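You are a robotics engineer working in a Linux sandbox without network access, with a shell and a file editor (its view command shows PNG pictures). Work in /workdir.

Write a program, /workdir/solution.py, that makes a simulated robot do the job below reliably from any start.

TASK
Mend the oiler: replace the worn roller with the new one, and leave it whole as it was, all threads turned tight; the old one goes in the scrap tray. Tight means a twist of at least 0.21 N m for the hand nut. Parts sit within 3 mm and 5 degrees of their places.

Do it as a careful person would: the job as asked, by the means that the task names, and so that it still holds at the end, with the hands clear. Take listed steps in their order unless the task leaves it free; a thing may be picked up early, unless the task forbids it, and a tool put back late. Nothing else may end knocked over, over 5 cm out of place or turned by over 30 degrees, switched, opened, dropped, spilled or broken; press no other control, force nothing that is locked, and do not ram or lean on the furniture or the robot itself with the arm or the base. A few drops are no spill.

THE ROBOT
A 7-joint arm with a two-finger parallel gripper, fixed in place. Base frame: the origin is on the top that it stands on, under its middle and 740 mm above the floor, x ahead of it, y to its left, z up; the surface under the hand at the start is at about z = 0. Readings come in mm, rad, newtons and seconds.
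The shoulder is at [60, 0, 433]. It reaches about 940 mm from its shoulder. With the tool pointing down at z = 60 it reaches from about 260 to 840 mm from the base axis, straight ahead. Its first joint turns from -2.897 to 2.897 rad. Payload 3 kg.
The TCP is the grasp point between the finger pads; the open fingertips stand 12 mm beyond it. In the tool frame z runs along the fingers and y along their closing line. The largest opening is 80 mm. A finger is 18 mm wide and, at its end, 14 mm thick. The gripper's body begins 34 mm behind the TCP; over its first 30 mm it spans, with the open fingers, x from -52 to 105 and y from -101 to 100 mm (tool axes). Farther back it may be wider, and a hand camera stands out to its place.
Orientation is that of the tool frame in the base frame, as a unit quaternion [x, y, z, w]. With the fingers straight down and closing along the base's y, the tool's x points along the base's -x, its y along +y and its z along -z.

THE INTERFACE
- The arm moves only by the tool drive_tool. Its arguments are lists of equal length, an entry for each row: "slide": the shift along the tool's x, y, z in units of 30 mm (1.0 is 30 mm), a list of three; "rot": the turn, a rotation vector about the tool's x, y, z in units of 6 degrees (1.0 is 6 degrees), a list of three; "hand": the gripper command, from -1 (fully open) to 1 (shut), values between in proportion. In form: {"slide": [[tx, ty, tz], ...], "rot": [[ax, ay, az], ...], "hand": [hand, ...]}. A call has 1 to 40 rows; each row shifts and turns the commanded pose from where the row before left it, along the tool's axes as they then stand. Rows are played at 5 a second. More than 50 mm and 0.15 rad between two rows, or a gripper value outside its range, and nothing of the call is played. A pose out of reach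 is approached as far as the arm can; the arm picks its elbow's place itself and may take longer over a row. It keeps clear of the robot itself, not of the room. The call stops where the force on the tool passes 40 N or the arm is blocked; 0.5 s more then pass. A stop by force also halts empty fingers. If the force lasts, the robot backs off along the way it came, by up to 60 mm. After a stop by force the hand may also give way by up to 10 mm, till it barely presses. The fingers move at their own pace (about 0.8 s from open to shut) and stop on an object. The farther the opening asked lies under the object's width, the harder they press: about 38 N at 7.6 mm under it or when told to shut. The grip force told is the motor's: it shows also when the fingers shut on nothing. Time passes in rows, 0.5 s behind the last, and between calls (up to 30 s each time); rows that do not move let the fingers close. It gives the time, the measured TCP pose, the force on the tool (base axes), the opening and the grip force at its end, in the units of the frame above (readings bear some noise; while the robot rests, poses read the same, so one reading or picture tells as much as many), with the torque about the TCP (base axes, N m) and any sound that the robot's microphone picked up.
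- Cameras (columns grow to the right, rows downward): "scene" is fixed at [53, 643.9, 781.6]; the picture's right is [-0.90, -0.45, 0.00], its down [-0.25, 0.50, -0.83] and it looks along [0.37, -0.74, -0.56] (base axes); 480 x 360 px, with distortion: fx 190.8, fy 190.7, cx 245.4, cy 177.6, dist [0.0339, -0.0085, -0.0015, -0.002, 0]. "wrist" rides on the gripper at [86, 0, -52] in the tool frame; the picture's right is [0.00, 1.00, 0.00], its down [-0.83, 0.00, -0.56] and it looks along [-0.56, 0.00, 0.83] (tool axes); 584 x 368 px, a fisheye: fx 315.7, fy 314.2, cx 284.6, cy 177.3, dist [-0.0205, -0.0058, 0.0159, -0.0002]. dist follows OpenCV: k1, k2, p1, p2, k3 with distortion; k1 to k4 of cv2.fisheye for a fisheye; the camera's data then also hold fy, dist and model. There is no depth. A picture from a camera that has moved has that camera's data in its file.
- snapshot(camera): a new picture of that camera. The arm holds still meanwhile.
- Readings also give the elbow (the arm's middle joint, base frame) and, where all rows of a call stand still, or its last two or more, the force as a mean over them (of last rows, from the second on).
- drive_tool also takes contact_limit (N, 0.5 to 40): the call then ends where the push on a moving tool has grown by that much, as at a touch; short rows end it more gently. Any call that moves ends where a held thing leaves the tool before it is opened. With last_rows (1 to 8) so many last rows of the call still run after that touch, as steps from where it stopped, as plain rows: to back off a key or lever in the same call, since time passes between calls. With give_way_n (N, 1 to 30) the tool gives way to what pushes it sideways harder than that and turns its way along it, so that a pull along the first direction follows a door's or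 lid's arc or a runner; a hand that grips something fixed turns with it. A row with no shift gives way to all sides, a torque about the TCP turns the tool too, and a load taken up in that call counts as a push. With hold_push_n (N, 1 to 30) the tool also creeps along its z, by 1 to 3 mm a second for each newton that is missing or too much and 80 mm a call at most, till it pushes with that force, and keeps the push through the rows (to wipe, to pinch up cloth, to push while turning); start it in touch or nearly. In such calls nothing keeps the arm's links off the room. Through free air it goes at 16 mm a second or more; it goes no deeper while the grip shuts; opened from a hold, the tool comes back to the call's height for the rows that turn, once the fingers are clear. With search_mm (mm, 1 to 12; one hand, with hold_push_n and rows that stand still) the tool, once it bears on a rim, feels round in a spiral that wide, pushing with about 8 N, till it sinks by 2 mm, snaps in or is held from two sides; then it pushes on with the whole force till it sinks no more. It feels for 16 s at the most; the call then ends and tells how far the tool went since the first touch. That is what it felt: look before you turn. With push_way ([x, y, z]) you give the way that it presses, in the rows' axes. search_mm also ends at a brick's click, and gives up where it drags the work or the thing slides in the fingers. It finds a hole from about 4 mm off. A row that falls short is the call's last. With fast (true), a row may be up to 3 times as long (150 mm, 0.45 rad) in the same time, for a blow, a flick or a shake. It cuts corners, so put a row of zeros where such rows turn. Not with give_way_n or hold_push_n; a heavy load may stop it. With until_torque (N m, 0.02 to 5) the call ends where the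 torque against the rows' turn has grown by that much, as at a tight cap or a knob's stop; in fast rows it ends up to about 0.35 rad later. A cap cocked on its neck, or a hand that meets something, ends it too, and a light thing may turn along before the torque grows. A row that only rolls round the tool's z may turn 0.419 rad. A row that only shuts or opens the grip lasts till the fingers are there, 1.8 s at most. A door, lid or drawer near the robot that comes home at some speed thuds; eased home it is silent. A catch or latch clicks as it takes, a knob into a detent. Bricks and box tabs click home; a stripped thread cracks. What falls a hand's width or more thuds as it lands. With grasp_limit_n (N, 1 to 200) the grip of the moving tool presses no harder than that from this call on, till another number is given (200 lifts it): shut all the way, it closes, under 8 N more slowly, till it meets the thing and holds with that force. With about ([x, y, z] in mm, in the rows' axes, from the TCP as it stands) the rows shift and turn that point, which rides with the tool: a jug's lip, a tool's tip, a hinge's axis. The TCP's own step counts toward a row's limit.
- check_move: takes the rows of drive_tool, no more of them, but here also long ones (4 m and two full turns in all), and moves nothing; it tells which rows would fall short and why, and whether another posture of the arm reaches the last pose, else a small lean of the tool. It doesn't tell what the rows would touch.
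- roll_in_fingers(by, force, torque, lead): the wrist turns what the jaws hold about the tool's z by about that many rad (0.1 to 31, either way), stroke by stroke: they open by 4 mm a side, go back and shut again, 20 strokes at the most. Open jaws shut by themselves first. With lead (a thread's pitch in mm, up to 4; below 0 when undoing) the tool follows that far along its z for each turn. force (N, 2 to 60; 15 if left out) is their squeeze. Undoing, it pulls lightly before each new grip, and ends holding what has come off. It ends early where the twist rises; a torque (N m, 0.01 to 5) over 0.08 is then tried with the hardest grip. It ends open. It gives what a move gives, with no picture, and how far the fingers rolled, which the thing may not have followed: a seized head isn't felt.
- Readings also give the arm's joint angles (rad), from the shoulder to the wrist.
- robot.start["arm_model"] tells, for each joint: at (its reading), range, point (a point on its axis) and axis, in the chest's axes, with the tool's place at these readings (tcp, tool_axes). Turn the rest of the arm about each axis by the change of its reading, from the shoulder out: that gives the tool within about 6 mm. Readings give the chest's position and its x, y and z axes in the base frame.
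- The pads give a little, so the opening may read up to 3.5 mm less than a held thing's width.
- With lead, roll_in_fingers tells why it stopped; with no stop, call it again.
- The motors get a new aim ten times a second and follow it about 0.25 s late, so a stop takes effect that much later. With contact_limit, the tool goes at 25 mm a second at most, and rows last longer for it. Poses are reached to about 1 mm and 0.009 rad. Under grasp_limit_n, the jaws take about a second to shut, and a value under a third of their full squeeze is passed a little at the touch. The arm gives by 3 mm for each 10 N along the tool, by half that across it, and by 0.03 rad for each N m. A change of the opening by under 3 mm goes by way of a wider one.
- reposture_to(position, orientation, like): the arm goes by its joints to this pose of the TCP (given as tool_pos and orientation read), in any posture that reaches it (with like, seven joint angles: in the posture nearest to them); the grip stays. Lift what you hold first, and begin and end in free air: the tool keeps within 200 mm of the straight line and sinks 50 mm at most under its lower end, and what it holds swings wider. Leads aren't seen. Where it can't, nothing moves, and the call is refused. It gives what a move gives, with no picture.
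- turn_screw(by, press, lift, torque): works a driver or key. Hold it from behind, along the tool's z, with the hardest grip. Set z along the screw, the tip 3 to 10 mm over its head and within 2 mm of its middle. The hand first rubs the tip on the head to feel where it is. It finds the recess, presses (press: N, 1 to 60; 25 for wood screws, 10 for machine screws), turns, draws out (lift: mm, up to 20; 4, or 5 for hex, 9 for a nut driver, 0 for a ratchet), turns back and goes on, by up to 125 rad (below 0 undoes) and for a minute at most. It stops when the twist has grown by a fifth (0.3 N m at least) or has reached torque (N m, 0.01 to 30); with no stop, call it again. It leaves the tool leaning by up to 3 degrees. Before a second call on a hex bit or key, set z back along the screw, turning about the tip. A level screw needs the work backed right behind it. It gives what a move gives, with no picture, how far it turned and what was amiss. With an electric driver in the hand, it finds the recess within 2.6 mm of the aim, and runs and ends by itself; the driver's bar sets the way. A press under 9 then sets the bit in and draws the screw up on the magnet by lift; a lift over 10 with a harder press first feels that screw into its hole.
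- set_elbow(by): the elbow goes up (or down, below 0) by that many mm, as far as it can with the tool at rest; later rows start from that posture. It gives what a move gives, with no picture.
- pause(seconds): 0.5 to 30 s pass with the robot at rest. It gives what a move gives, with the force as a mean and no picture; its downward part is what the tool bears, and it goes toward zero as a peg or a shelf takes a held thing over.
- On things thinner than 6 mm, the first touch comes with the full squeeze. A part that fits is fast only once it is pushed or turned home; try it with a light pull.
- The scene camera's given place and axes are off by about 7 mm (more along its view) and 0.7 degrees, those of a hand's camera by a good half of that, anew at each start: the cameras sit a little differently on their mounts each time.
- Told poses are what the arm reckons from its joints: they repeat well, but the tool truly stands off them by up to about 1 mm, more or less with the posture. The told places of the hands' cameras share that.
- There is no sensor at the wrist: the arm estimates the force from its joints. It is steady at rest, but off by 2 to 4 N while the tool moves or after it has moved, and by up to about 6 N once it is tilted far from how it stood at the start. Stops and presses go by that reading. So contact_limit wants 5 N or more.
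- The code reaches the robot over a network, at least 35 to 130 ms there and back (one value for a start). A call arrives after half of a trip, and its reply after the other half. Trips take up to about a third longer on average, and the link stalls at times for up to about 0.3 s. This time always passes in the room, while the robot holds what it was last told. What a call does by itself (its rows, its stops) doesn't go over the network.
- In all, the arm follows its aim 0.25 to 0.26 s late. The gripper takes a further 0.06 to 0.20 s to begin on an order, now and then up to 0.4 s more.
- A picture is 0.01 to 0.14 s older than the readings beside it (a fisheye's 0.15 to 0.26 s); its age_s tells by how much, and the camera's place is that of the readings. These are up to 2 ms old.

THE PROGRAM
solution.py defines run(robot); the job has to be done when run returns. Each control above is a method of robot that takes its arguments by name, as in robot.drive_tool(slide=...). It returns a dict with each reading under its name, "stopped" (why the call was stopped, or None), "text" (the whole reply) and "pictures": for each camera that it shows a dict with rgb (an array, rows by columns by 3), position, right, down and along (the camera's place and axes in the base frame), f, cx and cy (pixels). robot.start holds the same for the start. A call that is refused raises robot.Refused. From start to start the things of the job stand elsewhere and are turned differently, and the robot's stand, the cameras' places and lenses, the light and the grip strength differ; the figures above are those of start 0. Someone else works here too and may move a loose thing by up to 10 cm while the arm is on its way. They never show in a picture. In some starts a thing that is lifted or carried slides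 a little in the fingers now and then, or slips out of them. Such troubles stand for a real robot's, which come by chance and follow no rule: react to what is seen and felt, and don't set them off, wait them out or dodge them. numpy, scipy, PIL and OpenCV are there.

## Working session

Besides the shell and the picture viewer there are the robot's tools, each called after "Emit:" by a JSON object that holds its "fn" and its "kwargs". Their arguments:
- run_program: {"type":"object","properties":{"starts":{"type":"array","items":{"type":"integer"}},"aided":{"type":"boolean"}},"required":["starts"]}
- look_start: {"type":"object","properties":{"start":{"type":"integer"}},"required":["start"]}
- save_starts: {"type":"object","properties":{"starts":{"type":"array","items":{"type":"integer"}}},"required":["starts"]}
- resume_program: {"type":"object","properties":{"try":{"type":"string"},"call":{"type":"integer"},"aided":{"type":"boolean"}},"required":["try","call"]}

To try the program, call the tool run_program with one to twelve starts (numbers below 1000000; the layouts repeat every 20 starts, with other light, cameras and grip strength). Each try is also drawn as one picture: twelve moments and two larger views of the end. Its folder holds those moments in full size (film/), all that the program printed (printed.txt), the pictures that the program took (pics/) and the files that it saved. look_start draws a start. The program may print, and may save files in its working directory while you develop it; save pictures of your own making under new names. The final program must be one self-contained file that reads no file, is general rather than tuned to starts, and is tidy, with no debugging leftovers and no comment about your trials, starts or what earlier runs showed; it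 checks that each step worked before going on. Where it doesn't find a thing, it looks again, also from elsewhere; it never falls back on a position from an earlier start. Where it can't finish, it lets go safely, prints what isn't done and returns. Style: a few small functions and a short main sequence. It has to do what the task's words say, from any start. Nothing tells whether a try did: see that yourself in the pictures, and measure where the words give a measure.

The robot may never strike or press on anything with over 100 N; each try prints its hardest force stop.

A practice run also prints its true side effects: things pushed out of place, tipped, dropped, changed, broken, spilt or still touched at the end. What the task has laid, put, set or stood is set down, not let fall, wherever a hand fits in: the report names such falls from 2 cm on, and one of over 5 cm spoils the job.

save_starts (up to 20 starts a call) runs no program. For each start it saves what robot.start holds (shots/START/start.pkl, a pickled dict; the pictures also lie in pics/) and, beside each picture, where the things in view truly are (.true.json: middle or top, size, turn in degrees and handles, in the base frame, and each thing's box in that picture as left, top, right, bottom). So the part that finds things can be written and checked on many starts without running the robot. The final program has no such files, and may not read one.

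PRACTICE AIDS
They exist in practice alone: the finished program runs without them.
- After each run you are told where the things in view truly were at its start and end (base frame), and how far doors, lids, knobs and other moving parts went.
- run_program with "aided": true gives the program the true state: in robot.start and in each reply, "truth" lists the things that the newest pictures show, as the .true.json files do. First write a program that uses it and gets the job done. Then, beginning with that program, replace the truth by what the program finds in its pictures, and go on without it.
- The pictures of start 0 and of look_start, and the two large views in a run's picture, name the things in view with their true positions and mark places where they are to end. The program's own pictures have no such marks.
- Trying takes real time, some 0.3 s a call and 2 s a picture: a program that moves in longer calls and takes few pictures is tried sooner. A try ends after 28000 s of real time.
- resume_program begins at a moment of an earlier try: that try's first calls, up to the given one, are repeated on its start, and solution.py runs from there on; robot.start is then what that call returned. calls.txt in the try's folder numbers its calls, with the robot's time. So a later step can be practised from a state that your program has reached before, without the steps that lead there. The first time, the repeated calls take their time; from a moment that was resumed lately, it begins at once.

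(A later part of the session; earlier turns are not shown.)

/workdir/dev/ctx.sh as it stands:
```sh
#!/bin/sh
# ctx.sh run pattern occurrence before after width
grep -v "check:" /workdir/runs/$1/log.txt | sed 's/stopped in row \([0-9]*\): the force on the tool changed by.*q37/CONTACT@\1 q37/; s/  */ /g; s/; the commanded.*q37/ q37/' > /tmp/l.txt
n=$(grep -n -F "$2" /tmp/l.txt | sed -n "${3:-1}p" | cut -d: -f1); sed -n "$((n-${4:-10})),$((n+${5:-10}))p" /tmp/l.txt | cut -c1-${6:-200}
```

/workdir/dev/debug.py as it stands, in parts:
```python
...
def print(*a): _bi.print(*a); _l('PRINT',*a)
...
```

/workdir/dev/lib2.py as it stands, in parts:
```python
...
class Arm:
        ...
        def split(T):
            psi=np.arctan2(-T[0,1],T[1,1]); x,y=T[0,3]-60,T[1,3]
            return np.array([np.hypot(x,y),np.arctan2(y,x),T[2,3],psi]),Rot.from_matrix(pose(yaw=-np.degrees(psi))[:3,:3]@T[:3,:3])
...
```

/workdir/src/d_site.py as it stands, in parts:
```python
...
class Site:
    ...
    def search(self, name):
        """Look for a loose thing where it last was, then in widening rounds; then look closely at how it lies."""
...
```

Emit:
{"fn": "run_program", "kwargs": {"starts": [209,143,144,145,146,147,148,151], "aided": true}}

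```text
start 209: the program ran to its end; ended at 779 s after 452 calls; force stops 0; side effects: none; picture: runs/033_start209/film.png
truly, at the start (base frame, mm): new roller middle [228.0, 683.0, 21.0], turned -17.0 degrees; pressure roller middle [245.0, 400.0, 79.0], turned -90.0 degrees; oil bar middle [245.0, 400.0, 126.0], turned -90.0 degrees; hand nut middle [245.0, 480.0, 122.0], turned -90.0 degrees; hand nut middle [245.0, 320.0, 122.0], turned -90.0 degrees; worn roller middle [245.0, 400.0, 37.0], turned -90.0 degrees; scrap tray top [335.0, 125.0, 4.0], turned -93.0 degrees; pawl middle [-30.0, 380.0, 14.0], turned -89.0 degrees
truly, at the end (base frame, mm): new roller middle [229.0, 683.0, 21.0], turned -17.0 degrees; pressure roller middle [486.0, 0.0, 21.0], turned -90.0 degrees; oil bar middle [85.0, 420.0, 24.0], turned -90.0 degrees; hand nut middle [65.0, 599.0, 8.0], turned -15.0 degrees; worn roller middle [92.0, 727.0, 20.0], turned -75.0 degrees; scrap tray top [335.0, 125.0, 4.0], turned -93.0 degrees; pawl middle [-30.0, 380.0, 14.0], turned -89.0 degrees
The worn roller: the arm was stopped on its way.
The worn roller: something lies in the way.
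The worn roller: the arm was stopped on its way.
The worn roller: something lies in the way.
The worn roller: something lies in the way.
The worn roller: something lies in the way.
The worn roller: something lies in the way.
The worn roller: something lies in the way.
Stopped: the worn roller could not be dealt with. Not done: scrap worn roller, fit new roller, fit pressure roller, fit oil bar, screw_on second nut, screw_on first nut
END real 858 cpu 111

start 143: the program ran to its end; ended at 531 s after 300 calls; force stops 8, the hardest at 70 N; side effects: none; picture: runs/033_start143/film.png
truly, at the start (base frame, mm): new roller middle [77.0, -232.0, 21.0], turned -56.0 degrees; oil bar middle [95.0, -550.0, 126.0], turned -90.0 degrees; hand nut middle [95.0, -470.0, 122.0], turned -90.0 degrees; hand nut middle [95.0, -630.0, 122.0], turned -90.0 degrees; scrap tray top [185.0, -825.0, 4.0], turned -93.0 degrees; leaflet middle [430.0, -573.0, 133.0], turned -95.0 degrees
truly, at the end (base frame, mm): new roller middle [96.0, -551.0, 106.0], turned -90.0 degrees; pressure roller middle [-5.0, -390.0, 21.0], turned 0.0 degrees; oil bar middle [14.0, -514.0, 30.0], turned -73.0 degrees; hand nut middle [-125.0, -409.0, 8.0], turned -82.0 degrees; hand nut middle [-85.0, -609.0, 8.0], turned 3.0 degrees; worn roller middle [186.0, -816.0, 25.0], turned -93.0 degrees; pawl middle [-180.0, -570.0, 14.0], turned -89.0 degrees; leaflet middle [430.0, -573.0, 133.0], turned -95.0 degrees; scrap tray middle [185.0, -825.0, 18.0], turned -93.0 degrees
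DROP ('oil bar', 'lay_aside')
The oil bar: the arm was stopped on its way.
The pressure roller: something lies in the way.
The new roller: it stuck on the way down.
The new roller: the arm was stopped on its way.
The new roller: the arm was stopped on its way.
The new roller: the arm was stopped on its way.
The new roller: the arm was stopped on its way.
The new roller: the arm was stopped on its way.
The new roller: the arm was stopped on its way.
The new roller: the arm was stopped on its way.
Stopped: the new roller could not be dealt with. Not done: fit new roller, fit pressure roller, fit oil bar, screw_on second nut, screw_on first nut
END real 565 cpu 71

start 144: the program ran to its end; ended at 940 s after 461 calls; force stops 0; side effects: none; picture: runs/033_start144/film.png
truly, at the start (base frame, mm): new roller middle [432.0, 82.0, 21.0], turned -116.0 degrees; pressure roller middle [500.0, 245.0, 79.0], turned 0.0 degrees; oil bar middle [500.0, 245.0, 126.0], turned 0.0 degrees; hand nut middle [420.0, 245.0, 122.0], turned 0.0 degrees; hand nut middle [580.0, 245.0, 122.0], turned 0.0 degrees; worn roller middle [500.0, 245.0, 37.0], turned 0.0 degrees; scrap tray top [775.0, 335.0, 4.0], turned -3.0 degrees
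truly, at the end (base frame, mm): new roller middle [500.0, 245.0, 37.0], turned -180.0 degrees; pressure roller middle [500.0, 245.0, 79.0], turned 0.0 degrees; oil bar middle [500.0, 245.0, 126.0], turned 0.0 degrees; hand nut middle [420.0, 245.0, 121.0], turned 26.0 degrees; hand nut middle [580.0, 245.0, 121.0], turned -161.0 degrees; worn roller middle [775.0, 335.0, 25.0], turned 178.0 degrees; scrap tray top [775.0, 335.0, 4.0], turned -3.0 degrees; pawl middle [519.0, -30.0, 14.0], turned 1.0 degrees; scrap tray middle [775.0, 335.0, 18.0], turned -3.0 degrees
DROP ('oil bar', 'lay_aside')
The oil bar: the arm was stopped on its way.
DROP ('oil bar', 'fit')
The oil bar: the arm was stopped on its way.
The oiler is mended.
END real 933 cpu 75

start 145: the program ran to its end; ended at 866 s after 459 calls; force stops 0; side effects: none; picture: runs/033_start145/film.png
truly, at the start (base frame, mm): new roller middle [383.0, 73.0, 21.0], turned -90.0 degrees; pressure roller middle [491.0, -216.0, 79.0], turned -45.0 degrees; oil bar middle [491.0, -216.0, 126.0], turned -45.0 degrees; hand nut middle [435.0, -159.0, 122.0], turned -45.0 degrees; hand nut middle [548.0, -272.0, 122.0], turned -45.0 degrees; worn roller middle [491.0, -216.0, 37.0], turned -45.0 degrees; scrap tray top [750.0, -346.0, 4.0], turned -48.0 degrees; steel strip coil middle [438.0, 410.0, 20.0], turned -45.0 degrees
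truly, at the end (base frame, mm): new roller middle [491.0, -216.0, 37.0], turned 135.0 degrees; pressure roller middle [492.0, -216.0, 79.0], turned -45.0 degrees; oil bar middle [492.0, -216.0, 126.0], turned -45.0 degrees; hand nut middle [435.0, -159.0, 121.0], turned -67.0 degrees; hand nut middle [548.0, -272.0, 121.0], turned 31.0 degrees; worn roller middle [751.0, -346.0, 25.0], turned 132.0 degrees; scrap tray top [750.0, -346.0, 4.0], turned -48.0 degrees; pawl middle [311.0, -424.0, 14.0], turned -44.0 degrees; scrap tray middle [750.0, -346.0, 18.0], turned -48.0 degrees; leaflet middle [804.0, -68.0, 133.0], turned -39.0 degrees
DROP ('oil bar', 'lay_aside')
The oil bar: the arm was stopped on its way.
DROP ('oil bar', 'fit')
The oil bar: the arm was stopped on its way.
The oiler is mended.
END real 855 cpu 63

start 146: the program ran to its end; ended at 876 s after 464 calls; force stops 0; side effects: none; picture: runs/033_start146/film.png
truly, at the start (base frame, mm): new roller middle [284.0, 287.0, 21.0], turned 50.0 degrees; pressure roller middle [500.0, 245.0, 79.0], turned 0.0 degrees; oil bar middle [500.0, 245.0, 126.0], turned 0.0 degrees; hand nut middle [420.0, 245.0, 122.0], turned 0.0 degrees; hand nut middle [580.0, 245.0, 122.0], turned 0.0 degrees; worn roller middle [500.0, 245.0, 37.0], turned 0.0 degrees; scrap tray top [775.0, 335.0, 4.0], turned -3.0 degrees; pawl middle [519.0, -30.0, 14.0], turned 1.0 degrees
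truly, at the end (base frame, mm): new roller middle [500.0, 245.0, 37.0], turned 0.0 degrees; pressure roller middle [500.0, 245.0, 79.0], turned 0.0 degrees; oil bar middle [500.0, 244.0, 126.0], turned 0.0 degrees; hand nut middle [420.0, 245.0, 121.0], turned -23.0 degrees; hand nut middle [580.0, 245.0, 121.0], turned 40.0 degrees; worn roller middle [765.0, 335.0, 25.0], turned 177.0 degrees; scrap tray top [775.0, 335.0, 4.0], turned -3.0 degrees; pawl middle [519.0, -30.0, 14.0], turned 1.0 degrees; leaflet middle [526.0, 571.0, 133.0], turned 6.0 degrees; scrap tray middle [775.0, 335.0, 18.0], turned -3.0 degrees
The first nut: the arm was stopped on its way.
DROP ('oil bar', 'lay_aside')
The oil bar: the arm was stopped on its way.
The new roller: it stuck on the way down.
DROP ('oil bar', 'fit')
The oil bar: the arm was stopped on its way.
The oiler is mended.
END real 896 cpu 70

start 147: the program ran to its end; ended at 874 s after 536 calls; force stops 0; side effects: none; picture: runs/033_start147/film.png
truly, at the start (base frame, mm): new roller middle [378.0, 247.0, 21.0], turned 102.0 degrees; pressure roller middle [550.0, 145.0, 79.0], turned 0.0 degrees; oil bar middle [550.0, 145.0, 126.0], turned 0.0 degrees; hand nut middle [470.0, 145.0, 122.0], turned 0.0 degrees; hand nut middle [630.0, 145.0, 122.0], turned 0.0 degrees; worn roller middle [550.0, 145.0, 37.0], turned 0.0 degrees; scrap tray top [825.0, 235.0, 4.0], turned -3.0 degrees; pawl middle [569.0, -130.0, 14.0], turned 1.0 degrees
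truly, at the end (base frame, mm): new roller middle [550.0, 145.0, 37.0], turned 0.0 degrees; pressure roller middle [549.0, 144.0, 79.0], turned 0.0 degrees; oil bar middle [592.0, -24.0, 20.0], turned 15.0 degrees; hand nut middle [410.0, -77.0, 8.0], turned -59.0 degrees; hand nut middle [634.0, -55.0, 8.0], turned 8.0 degrees; worn roller middle [811.0, 244.0, 25.0], turned 177.0 degrees; scrap tray top [825.0, 235.0, 4.0], turned -3.0 degrees; pawl middle [569.0, -130.0, 14.0], turned 1.0 degrees
DROP ('oil bar', 'lay_aside')
The oil bar: the arm was stopped on its way.
The oil bar: the hand cannot get at it.
The oil bar: the hand cannot get at it.
The oil bar: the hand cannot get at it.
The oil bar: the hand cannot get at it.
The oil bar: the oil bar was not found.
The oil bar: the hand cannot get at it.
The oil bar: the oil bar was not found.
The oil bar: the oil bar was not found.
Stopped: the oil bar could not be dealt with. Not done: fit oil bar, screw_on second nut, screw_on first nut
END real 1025 cpu 208

start 148: the program ran to its end; ended at 1485 s after 757 calls; force stops 0; side effects: none; picture: runs/033_start148/film.png
truly, at the start (base frame, mm): new roller middle [345.0, 361.0, 21.0], turned -24.0 degrees; pressure roller middle [550.0, 245.0, 79.0], turned 0.0 degrees; oil bar middle [550.0, 245.0, 126.0], turned 0.0 degrees; hand nut middle [470.0, 245.0, 122.0], turned 0.0 degrees; hand nut middle [630.0, 245.0, 122.0], turned 0.0 degrees; worn roller middle [550.0, 245.0, 37.0], turned 0.0 degrees; scrap tray top [825.0, 335.0, 4.0], turned -3.0 degrees; leaflet middle [450.0, 563.0, 133.0], turned -4.0 degrees
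truly, at the end (base frame, mm): new roller middle [550.0, 244.0, 37.0], turned 0.0 degrees; pressure roller middle [550.0, 244.0, 79.0], turned 0.0 degrees; oil bar middle [550.0, 245.0, 126.0], turned 0.0 degrees; hand nut middle [470.0, 245.0, 121.0], turned 19.0 degrees; hand nut middle [630.0, 245.0, 121.0], turned -31.0 degrees; worn roller middle [809.0, 326.0, 25.0], turned 177.0 degrees; scrap tray top [825.0, 334.0, 4.0], turned -3.0 degrees; pawl middle [569.0, -30.0, 14.0], turned 1.0 degrees; leaflet middle [450.0, 563.0, 133.0], turned -4.0 degrees; scrap tray middle [825.0, 334.0, 18.0], turned -3.0 degrees
DROP ('oil bar', 'lay_aside')
The oil bar: the arm was stopped on its way.
The oil bar: the arm was stopped on its way.
The worn roller: it slipped out of the fingers.
The new roller: the arm was stopped on its way.
The new roller: it slipped out of the fingers.
DROP ('oil bar', 'fit')
The oil bar: the arm was stopped on its way.
The second nut: the arm was stopped on its way.
The second nut: the second nut is not where it was.
The oiler is mended.
END real 1444 cpu 136

start 151: the program ran to its end; ended at 419 s after 241 calls; force stops 1, the hardest at 40 N; side effects: none; picture: runs/033_start151/film.png
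truly, at the start (base frame, mm): new roller middle [695.0, 139.0, 21.0], turned 64.0 degrees; pressure roller middle [385.0, 39.0, 79.0], turned -135.0 degrees; oil bar middle [385.0, 39.0, 126.0], turned -135.0 degrees; hand nut middle [442.0, 95.0, 122.0], turned -135.0 degrees; hand nut middle [329.0, -18.0, 122.0], turned -135.0 degrees; worn roller middle [385.0, 39.0, 37.0], turned -135.0 degrees; scrap tray top [255.0, -219.0, 4.0], turned -138.0 degrees
truly, at the end (base frame, mm): new roller middle [695.0, 139.0, 21.0], turned 64.0 degrees; pressure roller middle [385.0, 39.0, 79.0], turned -135.0 degrees; oil bar middle [333.0, 151.0, 20.0], turned -143.0 degrees; hand nut middle [569.0, 223.0, 8.0], turned 176.0 degrees; hand nut middle [512.0, 281.0, 8.0], turned -136.0 degrees; worn roller middle [385.0, 39.0, 37.0], turned -135.0 degrees; scrap tray top [255.0, -219.0, 4.0], turned -138.0 degrees; pawl middle [177.0, 219.0, 14.0], turned -134.0 degrees; scrap tray middle [255.0, -219.0, 18.0], turned -138.0 degrees; leaflet middle [582.0, -249.0, 133.0], turned -127.0 degrees
DROP ('oil bar', 'lay_aside')
The oil bar: the arm was stopped on its way.
The oil bar: the arm was stopped on its way.
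The oil bar: the arm was stopped on its way.
The oil bar: the arm was stopped on its way.
The oil bar: the arm was stopped on its way.
The oil bar: the arm was stopped on its way.
The oil bar: the arm was stopped on its way.
The oil bar: the arm was stopped on its way.
Stopped: the oil bar could not be dealt with. Not done: lay_aside oil bar, lay_aside pressure roller, scrap worn roller, fit new roller, fit pressure roller, fit oil bar, screw_on second nut, screw_on first nut
END real 413 cpu 22
```

```bash
cd /workdir; dev/ctx.sh 033_start143 "it stuck on the way" 1 24 14 215
```

```text
 485.0 #259 drive n16 10 [57.9, -202.9, 28.6] F [0.1, 2.1, 2.8] Tz -0.01 gap 59.3 0.0 q37 -0.25 0.087 [-1.3 0.6 -0.2 2.8 -0.6 0.1 0.1] 
 486.5 #260 drive n1 [57.7, -202.8, 28.7] F [-1.1, 2.8, 2.7] Tz -0.02 gap 39.5 48.0 q37 -0.248 0.086 
 489.6 #261 drive n13 35 [58.7, -202.6, 72.8] F [1.5, 1.5, -2.2] Tz 0.16 gap 39.5 47.7 q37 -0.225 0.035 [-1.3 0.4 -0.2 2.9 -0.6 0.3 0. ] 
 PIC 37
 locate ROLLER [ 77.51 -231.16 65.37 -56.26 0.26 -0.27] moved [ 0.32 0.33 0.82 -0.19 -0.16 0.01] q 0.8
 INHAND new roller [ 0.25 -0.08 -0.71 -0.27 -0.11 0.24] oil [-318.12 -18.02 65.36 34.03 0.26 -0.27] truth [([78.0, -231.0, 65.0], -56.0, 0)]
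== enter [] real 524
== line_up [] real 524
 495.4 #264 drive n23 [94.7, -515.3, 145.1] F [1.3, 0.6, -0.4] Tz 0.02 gap 39.5 47.3 q37 -0.005 0.037 [-1.5 0.6 -0. 2. 0. 1. 0. ] 
 PIC 38
 locate ROLLER [ 94.6 -549.1 137.72 -90.27 1.19 -2.3 ] moved [-0.46 0.18 -0.22 -2.19 1.4 -0.11] q 0.78
 INHAND new roller [-0.21 0.1 -0.93 -2.46 1.28 0.13] oil [ -0.28 0.69 137.72 0.02 1.19 -2.3 ] truth [([95.0, -549.0, 137.0], -90.0, 3)]
 locate oiler [ 93.54 -549.41 0.41 -90.23 0.09 -0.01] moved [ 0.04 -0.37 0.41 -0.01 0.09 0.06] q 0.71
== hang_in [] real 533
 497.7 #267 drive n3 [93.8, -515.6, 138.4] F [0.9, 0.4, -1.3] Tz -0.01 gap 39.5 47.5 q37 0.009 -0.01 
 499.5 #268 drive n6 8 [94.1, -515.8, 127.5] F [1.0, 1.0, 0.9] Tz -0.02 gap 39.3 45.6 q37 0.007 -0.012 
 501.7 #269 drive n13 5 [93.8, -514.2, 127.5] F [1.1, -2.3, 0.2] Tz -0.01 gap 39.3 45.8 CONTACT@8 q37 0.007 -0.012 [-1.5 0.6 0. 2. 0.1 0.9 -0. ] 
 503.2 #270 drive n5 10 [93.8, -516.9, 125.6] F [3.4, -0.6, 1.1] Tz 0.15 gap 39.3 46.5 q37 0.003 -0.012 
 504.4 #271 drive n3 10 [94.3, -516.2, 119.3] F [4.0, -0.5, 0.8] Tz 0.0 gap 39.3 46.4 q37 0.003 -0.01 
 PIC 39
 locate ROLLER [ 94.41 -550.12 111.9 -89.94 1.21 -3.19] moved [-0.02 -0.1 -0.71 -3.24 1.17 0.29] q 0.71
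 INHAND new roller [-0.25 -0.04 -1.64 -5.7 2.45 0.43] oil [ 0.75 0.5 111.9 0.35 1.21 -3.19] truth [([96.0, -550.0, 110.0], -90.0, 4)]
 HEIGHT 77.1 part [ 0.75 0.5 74.9 0.35 1.21 -3.19]
 506.5 #273 drive n19 10 [94.4, -516.1, 103.6] F [3.2, 1.5, -1.5] Tz -0.08 gap 39.3 46.1 CONTACT@5 q37 0.002 -0.019 [-1.5 0.7 0. 2. 0.1 0.9 -0. ] 
PRINT The new roller: it stuck on the way down.
== recover ['new roller'] real 543
 508.0 #274 drive n18 25 [94.2, -516.3, 109.3] F [2.6, -0.8, -3.1] Tz -0.02 gap 39.3 46.5 CONTACT@5 q37 -0.002 -0.024 [-1.5 0.7 -0. 2. 0.1 0.9 -0. ] 
== enter [] real 544
== line_up [] real 544
 508.9 #276 drive n7 [94.4, -516.2, 109.9] F [1.2, -0.1, -0.5] Tz -0.06 gap 39.3 46.3 stopped in row 2: the force on the tool passed its limit at 50 N (the readings are from af q37 -0.005 -0.026 
!! MISHAP in line_up : the arm was stopped on its way
!! MISHAP in enter : the arm was stopped on its way
PRINT The new roller: the arm was stopped on its way.
== recover ['new roller'] real 545
 510.2 #277 drive n17 25 [94.4, -516.5, 110.6] F [0.6, -0.2, 0.9] Tz -0.02 gap 39.3 46.4 CONTACT@4 q37 -0.009 -0.028 [-1.5 0.7 -0. 2. 0.1 0.9 -0. ] 
== enter [] real 546
== line_up [] real 546
 511.5 #279 drive n7 [94.4, -516.4, 112.1] F [0.4, 0.5, -1.9] Tz -0.04 gap 39.3 46.6 stopped in row 2: the force on the tool passed its limit at 53 N (the readings are from af q37 -0.012 -0.03 
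!! MISHAP in line_up : the arm was stopped on its way
```

```bash
cd /workdir; dev/ctx.sh 033_start151 "PRINT The oil bar: the arm was stopped" 2 22 18 190 | grep -v "locate BAR"
```

```text
 306.7 #169 drive n2 [386.6, 38.9, 172.8] F [0.0, -1.0, 0.0] Tz 0.21 gap 49.7 0.1 q37 -0.237 -0.305 
 309.3 #170 drive n10 10 [385.9, 38.7, 138.9] F [2.0, -0.1, -0.7] Tz 0.05 gap 49.7 0.1 q37 -0.229 -0.291 
 310.4 #171 drive n1 [386.3, 38.8, 138.8] F [-0.4, -0.5, 0.1] Tz 0.15 gap 30.5 35.9 q37 -0.23 -0.286 
 312.8 #172 drive n9 35 [386.1, 39.5, 168.6] F [0.0, -1.5, -5.2] Tz 0.12 gap 30.0 36.3 q37 -0.23 -0.297 
 PIC 24
 INHAND oil bar [ 0.48 0.08 -0.48 0. -0.23 0.02] oil [ 1.15 0.36 167.03 0.07 -0.07 0.02] truth [([386.0, 40.0, 156.0], -135.0, 0)]
== park [] real 332
 315.9 #176 drive n3 [390.7, 73.5, 178.7] F [-0.2, -0.2, -2.1] Tz 0.17 gap 30.0 36.0 q37 -0.182 -0.267 
 317.4 #177 drive n1 [390.7, 73.3, 178.6] F [0.0, -0.6, 1.3] Tz 0.14 gap 40.0 0.1 q37 -0.182 -0.267 
 318.5 #178 drive n1 [390.7, 73.3, 178.6] F [0.5, -1.6, 0.7] Tz 0.09 gap 0.0 28.0 q37 -0.182 -0.267 
DROP ('oil bar', 'lay_aside') [ 28.34 20.94 177.05 0.07 -0.07 0.02] [390.7, 73.3, 178.6] gap 0.0
[390.7, 73.3, 178.6] held thing left
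!! MISHAP in park : the arm was stopped on its way
PRINT The oil bar: the arm was stopped on its way.
== recover ['oil bar'] real 339
 319.9 #179 drive n1 [390.7, 73.3, 178.5] F [1.4, -1.2, 0.1] Tz 0.09 gap 15.1 0.1 q37 -0.182 -0.267 
 321.4 #180 drive n5 25 [391.3, 73.2, 188.2] F [-0.7, -2.5, 0.1] Tz 0.07 gap 15.1 0.1 q37 -0.182 -0.271 
 325.4 #182 drive n17 [387.1, 32.6, 321.4] F [0.9, -1.0, -0.9] Tz 0.18 gap 15.1 0.0 q37 -0.33 0.627 [ 0.3 -0.3 -0.3 2.7 0.2 1.1 0.6] 
 PIC 25
 328.1 #185 drive n10 [334.7, 85.7, 252.0] F [0.1, -2.7, 0.0] Tz 0.28 gap 15.1 0.0 OUT q37 -0.949 1.897 
!! MISHAP in recover : the arm was stopped on its way
PRINT The oil bar: the arm was stopped on its way.
== recover ['oil bar'] real 347
 329.1 #186 drive n1 [334.8, 84.7, 251.9] F [0.3, -2.6, -0.8] Tz 0.22 gap 30.0 0.1 q37 -0.949 1.892 
 330.6 #187 drive n5 25 [334.7, 85.4, 261.8] F [-1.6, -1.7, -0.1] Tz 0.03 gap 30.0 0.1 q37 -0.916 1.873 
 332.0 #188 drive n4 [334.4, 84.3, 420.1] F [-1.3, -1.1, -1.2] Tz 0.16 gap 30.0 0.1 q37 -0.578 1.707 
 335.1 #189 repos n0 [470.4799867127681, 128.08661330633151, 420.0] [-0.15065752509872937, 0.9885860155449933, 9.225112793981048e-18, 6.053343498095059e-17] [np.float64(0.30246671170235323),
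 339.2 #191 drive n17 [387.0, 32.9, 320.9] F [-0.2, -1.4, -1.5] Tz 0.19 gap 30.0 0.1 q37 0.049 0.524 [-0.1 -0.3 0. 2.7 0.3 1.1 0.5] 
 PIC 26
 342.9 #194 drive n10 [336.0, 84.9, 248.6] F [-0.8, 0.5, 0.4] Tz 0.27 gap 30.0 0.1 OUT q37 -0.946 1.888 
!! MISHAP in recover : the arm was stopped on its way
PRINT The oil bar: the arm was stopped on its way.
== recover ['oil bar'] real 359
 343.8 #195 drive n1 [335.9, 84.9, 248.6] F [0.8, -1.0, 0.5] Tz 0.21 gap 45.1 0.1 q37 -0.941 1.892 
 345.6 #196 drive n6 25 [335.6, 84.9, 258.2] F [1.2, -1.1, -1.3] Tz 0.1 gap 45.1 0.1 q37 -0.909 1.869 
 347.1 #197 drive n5 [335.2, 85.9, 419.9] F [-0.2, -4.3, -2.5] Tz 0.12 gap 45.1 0.1 q37 -0.572 1.703 
 350.2 #198 repos n0 [471.0122979588462, 126.3680771658279, 420.0] [-0.14858910896720262, 0.9888990224974099, 9.098458834242098e-18, 6.055260112906997e-17] [np.float64(0.2982827804211604), 0
 354.0 #200 drive n16 [387.0, 33.9, 320.7] F [-0.3, -1.6, -1.0] Tz 0.12 gap 45.1 0.0 q37 0.047 0.524 [-0.1 -0.3 0. 2.7 0.3 1.1 0.5] 
 PIC 27
 357.8 #203 drive n10 [335.5, 85.8, 250.5] F [-0.3, -0.8, -1.4] Tz 0.23 gap 45.1 0.1 OUT q37 -0.946 1.895 
```

```bash
cd /workdir; python3 - <<'E'
import glob,re,numpy as np
rows=[]
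for d in sorted(glob.glob('runs/02[1-9]_*')+glob.glob('runs/03[0-9]_*')):
    try: L=open(d+'/log.txt').read().split('\n')
    except: continue
    for i,l in enumerate(L):
        if 'HEIGHT' in l and 'roller' in L[i-1]:
            p=[float(x) for x in re.findall(r'-?\d+\.?\d*',l.split('part')[1])]
            nxt=[x for x in L[i+1:i+4] if 'check' not in x]
            if ' 10 [' not in nxt[0]: continue
            stuck='stuck on the way' in nxt[1]
            tr=re.findall(r'\], -?[\d.]+, (\d+)\)',L[i-1])
            z=float(re.search(r'\[(-?[\d.]+), (-?[\d.]+), (-?[\d.]+)\]',nxt[0]).group(3))
            rows.append((d[5:],L[i-1].split()[1],p,stuck,tr,z))
print(len(rows))
for nm in ('new','pressure'):
    R=[r for r in rows if r[1]==nm]; A=np.array([r[2] for r in R]); print(nm,len(R),'mean',A.mean(0).round(2),'sd',A.std(0).round(2))
    for r in R:
        if r[3] or abs(r[2][4])>0.9: print('  ',r)
E
dev/ctx.sh 033_start146 "it stuck on the way" 1 5 14 150 | grep -v locate;  dev/ctx.sh 031_start134 "it stuck on the way" 1 0 16 150 | grep -v locate; dev/ctx.sh 033_start143 "passed its limit" 3 0 50 130 | grep "#2" | cut -c1-140 | head -12
```

```text
154
new 77 mean [-3.000e-02  8.000e-02  7.661e+01  1.000e-02 -9.000e-01 -2.200e-01] sd [0.5  0.46 1.13 0.24 0.9  0.9 ]
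   ('021_start20', 'new', [0.46, 0.7, 76.14, -0.15, -1.43, 0.7], False, ['1'], 43.9)
   ('021_start23', 'new', [0.04, -0.28, 77.19, -0.49, -1.77, 1.49], False, ['1'], 43.8)
   ('021_start25', 'new', [-0.7, -0.3, 77.68, -0.42, -1.71, 1.14], False, ['0'], 43.4)
   ('021_start27', 'new', [-0.24, 0.3, 78.51, 0.19, -2.08, -1.28], False, ['1'], 43.7)
   ('021_start28', 'new', [-0.23, 0.1, 77.12, -0.07, -1.33, -1.03], False, ['0'], 43.6)
   ('021_start29', 'new', [0.19, 0.59, 77.25, 0.04, -1.39, 0.0], False, ['1'], 43.2)
   ('021_start30', 'new', [0.34, 0.24, 77.14, -0.38, -0.98, 0.07], False, ['0'], 44.0)
   ('021_start37', 'new', [-0.67, 0.63, 77.36, -0.18, -1.64, 0.14], False, ['0'], 43.9)
   ('023_start46', 'new', [-0.43, -0.02, 78.22, -0.12, -1.58, -1.79], False, ['1'], 43.7)
   ('023_start51', 'new', [-0.28, 0.14, 76.07, 0.05, -1.14, -0.47], False, ['0'], 41.9)
   ('023_start54', 'new', [-0.54, -1.02, 75.14, -0.05, 1.02, -0.1], False, ['1'], 43.5)
   ('023_start56', 'new', [0.34, 0.02, 76.4, 0.04, -1.03, -1.11], False, ['0'], 42.8)
   ('023_start57', 'new', [0.21, 0.55, 77.71, -0.28, -2.43, 1.3], False, ['0'], 43.3)
   ('025_start60', 'new', [0.87, 0.33, 77.16, 0.16, -2.74, -1.35], False, ['0'], 43.8)
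   ('025_start62', 'new', [0.56, -0.58, 78.24, -0.14, -1.92, -0.72], False, ['0'], 43.5)
   ('025_start70', 'new', [0.45, 0.15, 76.6, -0.04, -1.87, -1.22], False, ['0'], 43.4)
   ('025_start73', 'new', [0.01, 0.96, 77.11, 0.08, -1.57, -0.92], False, ['0'], 43.8)
   ('025_start78', 'new', [0.5, -0.97, 76.23, -0.37, -1.0, -0.51], False, ['0'], 43.7)
   ('025_start79', 'new', [0.03, 0.3, 78.12, 0.11, -1.87, -1.05], False, ['0'], 43.6)
   ('026_start61', 'new', [0.08, 0.29, 76.44, -0.21, -1.16, 1.17], False, ['180'], 44.4)
   ('026_start64', 'new', [0.3, -0.66, 79.45, 0.16, -2.19, -1.22], False, ['0'], 43.9)
   ('028_start76', 'new', [1.26, 0.79, 76.23, -0.24, -1.54, 1.05], False, ['0'], 44.0)
   ('029_start85', 'new', [0.57, -0.46, 76.89, 0.56, -2.27, -2.93], False, ['0'], 43.4)
   ('029_start87', 'new', [-0.26, -0.04, 76.24, -0.52, -1.76, 0.68], False, ['0'], 43.6)
   ('029_start88', 'new', [-0.55, 0.16, 77.62, -0.02, -0.98, -0.64], False, ['0'], 43.9)
   ('029_start91', 'new', [0.51, -0.53, 76.84, -0.08, -1.27, 0.66], True, ['180'], 53.3)
   ('029_start92', 'new', [-0.08, 0.07, 78.12, 0.06, -1.61, -1.04], False, ['0'], 43.3)
   ('029_start96', 'new', [-0.31, 0.35, 78.14, -0.23, -2.21, -1.52], False, ['0'], 43.0)
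   ('030_start120', 'new', [-0.98, -0.25, 77.27, 0.28, -1.85, -0.45], False, ['0'], 43.6)
   ('030_start122', 'new', [0.15, -0.2, 76.44, 0.01, -1.19, 0.58], False, ['0'], 43.9)
   ('030_start123', 'new', [-0.0, 0.06, 77.1, -0.12, -1.58, 1.2], False, ['0'], 43.3)
   ('030_start125', 'new', [-0.33, 0.98, 77.78, 0.02, -1.32, 0.35], False, ['0'], 44.5)
   ('030_start126', 'new', [-0.34, -0.05, 78.33, -0.22, -1.29, -1.24], False, ['1'], 43.8)
   ('030_start127', 'new', [-0.35, -0.21, 77.23, 0.11, -1.64, -0.88], False, ['0'], 43.8)
   ('030_start128', 'new', [0.16, 0.67, 78.12, 0.25, -1.38, 0.55], False, ['0'], 43.9)
   ('030_start129', 'new', [-0.37, 0.61, 76.8, 0.07, -1.09, 0.01], False, ['0'], 43.3)
   ('031_start132', 'new', [0.54, 0.15, 76.39, 0.09, -0.94, -0.61], False, ['0'], 43.3)
   ('031_start133', 'new', [-0.08, -1.03, 77.22, 0.28, -1.0, -0.05], False, ['1'], 44.1)
   ('031_start134', 'new', [-1.28, -0.08, 75.54, -0.49, 0.15, -0.21], True, ['0'], 81.9)
   ('031_start136', 'new', [-0.26, 0.31, 76.59, -0.01, -1.45, 0.59], False, ['0'], 43.6)
   ('031_start138', 'new', [0.77, -0.6, 76.59, 0.21, -0.96, -0.79], False, ['0'], 44.8)
   ('031_start139', 'new', [0.09, -0.89, 76.13, -0.46, -1.12, 0.57], False, ['0'], 43.7)
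   ('031_start141', 'new', [-0.1, -0.27, 77.67, -0.42, -1.7, 1.02], False, ['0'], 44.3)
   ('033_start143', 'new', [0.75, 0.5, 74.9, 0.35, 1.21, -3.19], True, ['4'], 103.6)
   ('033_start146', 'new', [0.57, 0.61, 74.48, 0.07, 0.45, 0.2], True, ['0'], 54.0)
   ('033_start147', 'new', [0.34, 0.28, 78.67, 0.12, -1.74, -1.5], False, ['0'], 43.9)
   ('033_start148', 'new', [0.14, 0.12, 76.99, -0.12, -2.24, -0.11], False, ['0'], 43.9)
pressure 77 mean [-1.000e-02  4.000e-02  3.351e+01  7.000e-02 -4.300e-01  0.000e+00] sd [0.54 0.39 0.77 0.21 0.76 0.48]
   ('021_start23', 'pressure', [0.29, 0.13, 33.97, -0.12, -2.58, 1.04], False, ['1'], 85.1)
   ('021_start37', 'pressure', [0.28, -0.04, 33.47, -0.07, -0.25, 0.2], True, ['0'], 110.2)
   ('021_start37', 'pressure', [-0.45, -0.51, 34.54, 0.13, -1.53, -0.13], False, ['1'], 86.5)
   ('023_start49', 'pressure', [1.12, -0.07, 34.07, 0.07, -1.66, 0.11], True, ['0'], 99.4)
   ('023_start51', 'pressure', [-0.41, 0.47, 32.55, 0.38, 1.01, 0.72], False, ['3'], 85.3)
   ('023_start57', 'pressure', [0.35, 0.12, 34.23, -0.43, -1.74, 0.65], False, ['0'], 85.6)
   ('025_start60', 'pressure', [0.64, 0.19, 33.99, -0.25, -1.68, 0.62], False, ['0'], 86.0)
   ('025_start63', 'pressure', [-0.16, 0.09, 34.11, 0.25, -1.22, 0.03], False, ['1'], 85.5)
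   ('025_start70', 'pressure', [0.55, -0.21, 34.11, 0.22, -1.29, -0.11], False, ['0'], 85.8)
   ('025_start73', 'pressure', [1.2, 0.9, 32.33, 0.13, 2.02, -2.62], True, ['4'], 106.9)
   ('025_start78', 'pressure', [0.1, 0.04, 34.86, 0.79, -1.3, -0.56], False, ['0'], 85.3)
   ('025_start79', 'pressure', [0.34, 0.0, 34.23, -0.11, -1.62, 0.33], False, ['0'], 86.0)
   ('028_start81', 'pressure', [0.43, -0.35, 34.29, 0.11, -1.24, 0.01], False, ['0'], 86.5)
   ('028_start84', 'pressure', [0.87, -0.65, 34.42, 0.27, -0.78, 0.09], True, ['0'], 102.3)
   ('029_start85', 'pressure', [0.1, 0.2, 33.8, 0.52, -1.08, -1.07], False, ['0'], 85.4)
   ('029_start91', 'pressure', [0.55, -1.01, 34.52, 0.02, -1.43, 0.17], False, ['1'], 76.5)
   ('029_start93', 'pressure', [0.26, -0.34, 33.17, -0.03, 0.15, 0.28], True, ['1'], 93.6)
   ('030_start123', 'pressure', [-0.32, -0.24, 34.38, 0.02, -1.1, -0.21], False, ['1'], 85.1)
   ('031_start132', 'pressure', [-0.06, 0.19, 34.18, 0.1, -1.11, -0.56], False, ['0'], 86.6)
   ('031_start135', 'pressure', [0.39, -0.18, 33.91, 0.36, -1.02, -0.66], False, ['1'], 86.0)
   ('031_start136', 'pressure', [-0.38, 0.42, 33.95, 0.1, -1.74, 0.71], False, ['0'], 86.2)
   ('031_start137', 'pressure', [-0.25, 0.69, 34.67, -0.11, -1.22, 0.02], False, ['1'], 85.3)
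   ('031_start138', 'pressure', [0.08, 0.53, 36.7, 0.36, -1.55, -0.3], False, ['0'], 84.3)
   ('031_start142', 'pressure', [0.48, 0.29, 34.17, -0.03, -1.66, 0.11], False, ['1'], 86.6)
   ('033_start148', 'pressure', [0.04, 0.19, 35.07, 0.49, -2.11, -0.69], False, ['0'], 86.0)
 PIC 26
 INHAND new roller [-0.47 0.3 1.39 -0.31 0.72 0.25] oil [ 0.57 0.61 111.48 0.07 0.45 0.2 ] truth [([500.0, 245.0, 111.0], 0.0, 0)]
 HEIGHT 75.1 part [ 0.57 0.61 74.48 0.07 0.45 0.2 ]
 414.9 #222 drive n19 10 [466.2, 245.3, 54.0] F [0.5, -1.8, -5.9] Tz 0.02 gap 39.6 41.2 CONTACT@15 q37 -0.379 -0.017 [ 0.9 0.8 -0.4 2.1 0.7 0.9 -0. ] 
PRINT The new roller: it stuck on the way down.
== recover ['new roller'] real 469
 421.1 #223 drive n28 25 [466.1, 245.7, 175.6] F [-2.1, -0.9, -5.1] Tz -0.18 gap 39.6 40.7 q37 -0.48 0.112 [ 1. 0.5 -0.5 2.2 0.5 1. 0.1] 
== enter [] real 475
== line_up [] real 475
 422.8 #225 drive n5 [465.5, 243.9, 142.3] F [-0.5, 0.5, -5.6] Tz 0.15 gap 39.6 41.2 q37 -0.471 0.063 
 PIC 27
 INHAND new roller [-0.69 0.55 1.24 -0.15 0.85 0.09] oil [ -0.46 -0.13 136.6 -0.06 0.47 0.25] truth [([499.0, 244.0, 136.0], 0.0, 0)]
== hang_in [] real 480
 424.9 #228 drive n3 [467.1, 244.6, 137.6] F [1.7, -0.5, -5.1] Tz 0.03 gap 39.6 40.7 q37 -0.475 0.073 
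 426.7 #229 drive n6 8 [466.4, 245.1, 126.4] F [0.1, -1.6, -4.4] Tz 0.09 gap 39.6 41.1 q37 -0.457 0.061 
 429.6 #230 drive n14 5 [464.1, 244.4, 126.8] F [1.9, 0.4, -3.9] Tz 0.09 gap 39.6 41.4 CONTACT@12 q37 -0.457 0.063 [ 1. 0.6 -0.5 2.2 0.6 0.8 0.1] 
 431.1 #231 drive n5 10 [466.0, 244.5, 123.4] F [0.3, -0.4, -4.8] Tz -0.04 gap 39.6 40.5 q37 -0.44 0.044 
PRINT The new roller: it stuck on the way down.
== recover ['new roller'] real 584
 417.0 #235 drive n22 25 [417.4, 194.6, 88.5] F [3.6, -0.8, -8.1] Tz -0.21 gap 39.5 47.1 CONTACT@4 q37 -0.255 0.003 [ 0.7 0.6 -0.3 2.3 0.5 0.7 0. ] 
== enter [] real 585
== line_up [] real 585
 419.2 #237 drive n8 [417.6, 194.4, 144.0] F [0.6, -1.7, -4.6] Tz -0.22 gap 39.5 46.8 q37 -0.302 0.094 
 PIC 29
 INHAND new roller [-1.6 0.42 -3.53 -2.24 1.98 0.28] oil [ -0.82 0.03 134.55 0.26 2.22 -2.16] truth [([450.0, 195.0, 134.0], 0.0, 3)]
== hang_in [] real 591
 421.1 #240 drive n2 [417.8, 194.8, 139.8] F [1.8, -1.0, -4.2] Tz -0.08 gap 39.5 46.7 q37 -0.283 0.054 
 422.8 #241 drive n6 8 [417.6, 194.2, 129.5] F [1.9, -0.7, -4.3] Tz -0.01 gap 39.5 47.1 q37 -0.269 0.037 
 426.0 #242 drive n14 5 [414.4, 194.6, 129.4] F [2.8, 0.3, -4.5] Tz -0.02 gap 39.5 47.1 CONTACT@13 q37 -0.264 0.035 [ 0.8 0.4 -0.3 2.5 0.5 0.6 0. ] 
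 427.6 #243 drive n5 10 [417.3, 194.5, 125.7] F [1.9, -1.0, -4.9] Tz -0.16 gap 39.5 47.2 q37 -0.262 0.028 
 428.8 #244 drive n3 10 [416.7, 194.4, 120.1] F [1.1, -1.0, -3.7] Tz -0.11 gap 39.5 47.0 q37 -0.255 0.019 
 PIC 30
 513.8 #282 drive n7 [94.4, -516.3, 112.2] F [0.4, 0.3, -2.4] Tz -0.04 gap 39.3 46.0 stopped in row 2: the force on the tool passe
 515.0 #283 drive n16 25 [94.4, -516.3, 112.2] F [0.7, -0.2, -0.8] Tz 0.0 gap 39.3 46.2 CONTACT@3 q37 -0.021 -0.035 [-1.5 0.7 -0. 
 516.1 #285 drive n7 [94.4, -516.4, 112.5] F [1.3, -0.6, -2.4] Tz 0.03 gap 39.3 46.6 stopped in row 2: the force on the tool passe
 517.5 #286 drive n16 25 [94.4, -516.1, 112.6] F [1.1, 0.0, -2.0] Tz 0.06 gap 39.3 46.5 CONTACT@4 q37 -0.028 -0.037 [-1.5 0.7 -0. 
 518.5 #288 drive n7 [94.4, -516.1, 113.0] F [1.6, -0.1, -2.8] Tz 0.06 gap 39.3 46.1 stopped in row 2: the force on the tool passe
 519.7 #289 drive n16 25 [94.7, -516.3, 113.3] F [0.4, 0.0, -5.2] Tz -0.04 gap 39.3 46.1 CONTACT@3 q37 -0.033 -0.038 [-1.5 0.7 -0.
 521.0 #291 drive n7 [94.7, -516.4, 115.4] F [-1.3, 5.3, 2.4] Tz 0.0 gap 39.3 45.7 stopped in row 2: the force on the tool passed 
 522.3 #292 drive n15 25 [94.7, -516.4, 115.4] F [-0.9, 1.1, -0.9] Tz 0.0 gap 39.3 45.8 CONTACT@4 q37 -0.042 -0.044 [-1.5 0.7 -0. 
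 523.3 #294 drive n7 [94.5, -516.4, 118.6] F [-1.9, 11.6, 21.5] Tz -0.05 gap 39.3 46.5 stopped in row 2: the force on the tool pas
 525.6 #297 drive n17 [94.5, -516.4, 118.6] F [-1.2, -0.2, -4.0] Tz -0.09 gap 39.3 46.9 stopped in row 3: the force on the tool pa
 526.6 #298 drive n24 8 [94.5, -516.4, 118.5] F [-0.3, 0.0, -1.8] Tz -0.03 gap 39.3 46.6 CONTACT@2 q37 -0.049 -0.051 [-1.5 0.7 -0.
 527.7 #299 drive n1 [94.5, -516.4, 118.5] F [-1.0, 0.3, 2.3] Tz -0.05 gap 54.3 0.1 q37 -0.049 -0.051 
```

```bash
cd /workdir; dev/ctx.sh 033_start209 "PRINT The worn roller: something lies" 2 36 14 175 | grep -v "locate ROLLER"
```

```text
 554.2 #308 drive n14 [261.1, 290.1, 231.9] F [0.9, 0.6, 0.1] Tz 0.03 gap 15.1 0.1 q37 -0.197 0.059 [ 1.1 -0.2 -0.2 2.9 -0.1 0.3 0.1] 
 PIC 38
 556.0 #310 drive n5 [261.5, 289.8, 420.2] F [1.0, 0.8, -1.3] Tz -0.16 gap 15.1 0.0 q37 -0.162 0.093 
 557.4 #311 repos n0 [304.76608059119565, 353.53863408689057, 420.0] [-0.4640994272592142, 0.8857831120639349, 2.8417893903955824e-17, 5.423857264639396e-17] [np.float64(0.965
 561.5 #313 drive n17 [191.8, 465.3, 261.8] F [-0.2, -0.2, -0.6] Tz 0.16 gap 15.1 0.0 q37 0.654 1.955 [ 0.6 0.1 0.7 2.4 -0.3 0.6 2. ] 
 PIC 39
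 POSTURE worn roller [ 565.71 870.81 35.54 -103.28 -13.84 -9.11] 0.52 truth [([335.0, 381.0, 25.0], -5.0, 78)]
 POSTURE worn roller [341.04 377.73 16.26 175.47 -4.8 -77.89] 0.83 truth [([335.0, 381.0, 25.0], -5.0, 78)]
 566.3 #315 drive n4 [191.1, 464.4, 420.3] F [0.4, 0.1, -0.7] Tz -0.09 gap 15.1 0.0 q37 0.649 1.684 
 569.4 #316 repos n0 [176.96351616583928, 413.78682420556055, 420.0] [-0.6033207367852282, 0.797498644867143, 3.6942740458162626e-17, 4.8832708138044914e-17] [np.float64(1.295
 574.4 #318 drive n21 [311.6, 385.3, 135.9] F [-0.3, -0.9, -1.1] Tz -0.08 gap 15.1 0.0 q37 0.159 1.452 [ 0.8 0.4 0.2 2.5 -0.2 0.3 1.5] 
 PIC 40
 POSTURE worn roller [337.14 380.57 20.93 175.44 -5.36 -78.78] 0.86 truth [([335.0, 381.0, 25.0], -5.0, 78)]
== take ['worn roller'] real 646
 579.5 #321 drive n7 [334.1, 363.8, 98.2] F [0.1, 0.2, -0.6] Tz 0.03 gap 15.1 0.1 q37 -0.293 1.468 
 580.7 #322 drive n1 [334.1, 363.7, 98.1] F [0.3, 0.3, -0.2] Tz 0.01 gap 54.0 0.0 q37 -0.293 1.468 
 PIC 41
 582.4 #324 drive n2 [333.9, 366.1, 92.5] F [0.3, -0.3, 0.4] Tz 0.05 gap 54.0 0.1 q37 -0.291 1.47 
 586.3 #325 drive n17 10 [334.8, 379.5, 27.8] F [0.8, 0.8, -0.2] Tz 0.08 gap 54.0 0.1 q37 -0.262 1.468 [ 1.2 0.8 -0.3 2.4 -0.4 -0.4 1.5] 
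 587.8 #326 drive n1 [335.1, 379.6, 28.0] F [-0.3, 1.0, 0.8] Tz 0.04 gap 39.6 46.3 q37 -0.257 1.47 
 591.0 #327 drive n13 35 [335.5, 379.9, 72.6] F [0.3, 0.6, -4.4] Tz -0.07 gap 39.6 46.2 q37 -0.251 1.449 [ 1.1 0.7 -0.3 2.5 -0.4 -0.3 1.4] 
 PIC 42
 INHAND worn roller [-34.05 -0.15 3.69 63.7 37.25 -24.48] oil [-19.97 -91.41 70.89 -93.35 6.28 78.68] truth [([336.0, 381.0, 70.0], -4.0, 78)]
== park [] real 661
 603.6 #335 drive n40 [61.7, 652.9, 68.3] F [1.4, -1.4, -4.2] Tz -0.19 gap 39.6 45.8 q37 0.234 1.745 [ 1.4 1.1 0.2 1.2 -0.3 1.3 1.7] 
 604.8 #336 drive n3 [44.3, 661.1, 67.7] F [-0.2, -0.9, -4.5] Tz 0.02 gap 39.6 46.1 q37 0.239 1.737 
 PIC 43
 INHAND worn roller [-34.22 0. 3.45 63.9 37.43 -24.76] oil [259.7 200.16 66.18 -94.55 9.36 41.46] truth [([45.0, 660.0, 65.0], -5.0, 42)]
 606.5 #338 drive n2 [43.8, 661.3, 62.7] F [0.0, -2.0, -3.9] Tz 0.11 gap 39.6 46.6 q37 0.234 1.735 
 608.8 #339 drive n12 8 [43.9, 661.2, 34.2] F [1.2, -2.2, -2.9] Tz 0.01 gap 39.6 46.1 CONTACT@9 q37 0.222 1.731 
!! MISHAP in park : something lies in the way
PRINT The worn roller: something lies in the way.
== recover ['worn roller'] real 684
 615.8 #340 drive n32 25 [44.6, 662.2, 174.0] F [0.1, -0.6, -5.4] Tz -0.11 gap 39.6 45.4 q37 0.25 1.723 [ 1.5 1. 0.2 1.2 -0.3 1.5 1.7] 
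== park [] real 690
 629.0 #352 drive n40 [20.0, 702.4, 67.3] F [-0.5, 2.0, -3.9] Tz -0.06 gap 39.2 46.3 q37 0.478 -0.744 [ 1.1 1.1 0.5 1.6 -1.3 0.2 -0.7] 
 632.3 #353 drive n13 [7.6, 721.1, 67.9] F [0.3, -0.6, -6.7] Tz -0.05 gap 39.2 45.5 q37 0.997 -3.016 [ 1. 1.5 1. 1.1 -0.7 1.1 -3. ] 
 PIC 44
 INHAND worn roller [-34.98 -0.52 2.85 63.63 28.44 -18.58] oil [ 319.69 240.4 65.88 -179.94 -0.48 39.11] truth [([5.0, 721.0, 65.0], -90.0, 40)]
 634.8 #355 drive n2 [8.3, 721.7, 61.3] F [1.0, -0.8, -5.8] Tz -0.05 gap 39.2 45.6 q37 1.011 -3.037 
 637.6 #356 drive n12 8 [8.3, 722.2, 29.8] F [0.6, -0.1, -3.8] Tz -0.12 gap 39.2 46.3 CONTACT@11 q37 0.942 -3.091 
 638.6 #357 drive n1 [7.4, 721.7, 30.4] F [-1.3, -2.6, -1.3] Tz -0.22 gap 47.5 1.0 q37 0.942 -3.089 
 641.2 #358 drive n10 15 [24.9, 721.8, 59.7] F [0.5, 0.7, -1.9] Tz -0.09 gap 47.2 0.0 q37 0.956 -3.082 
```

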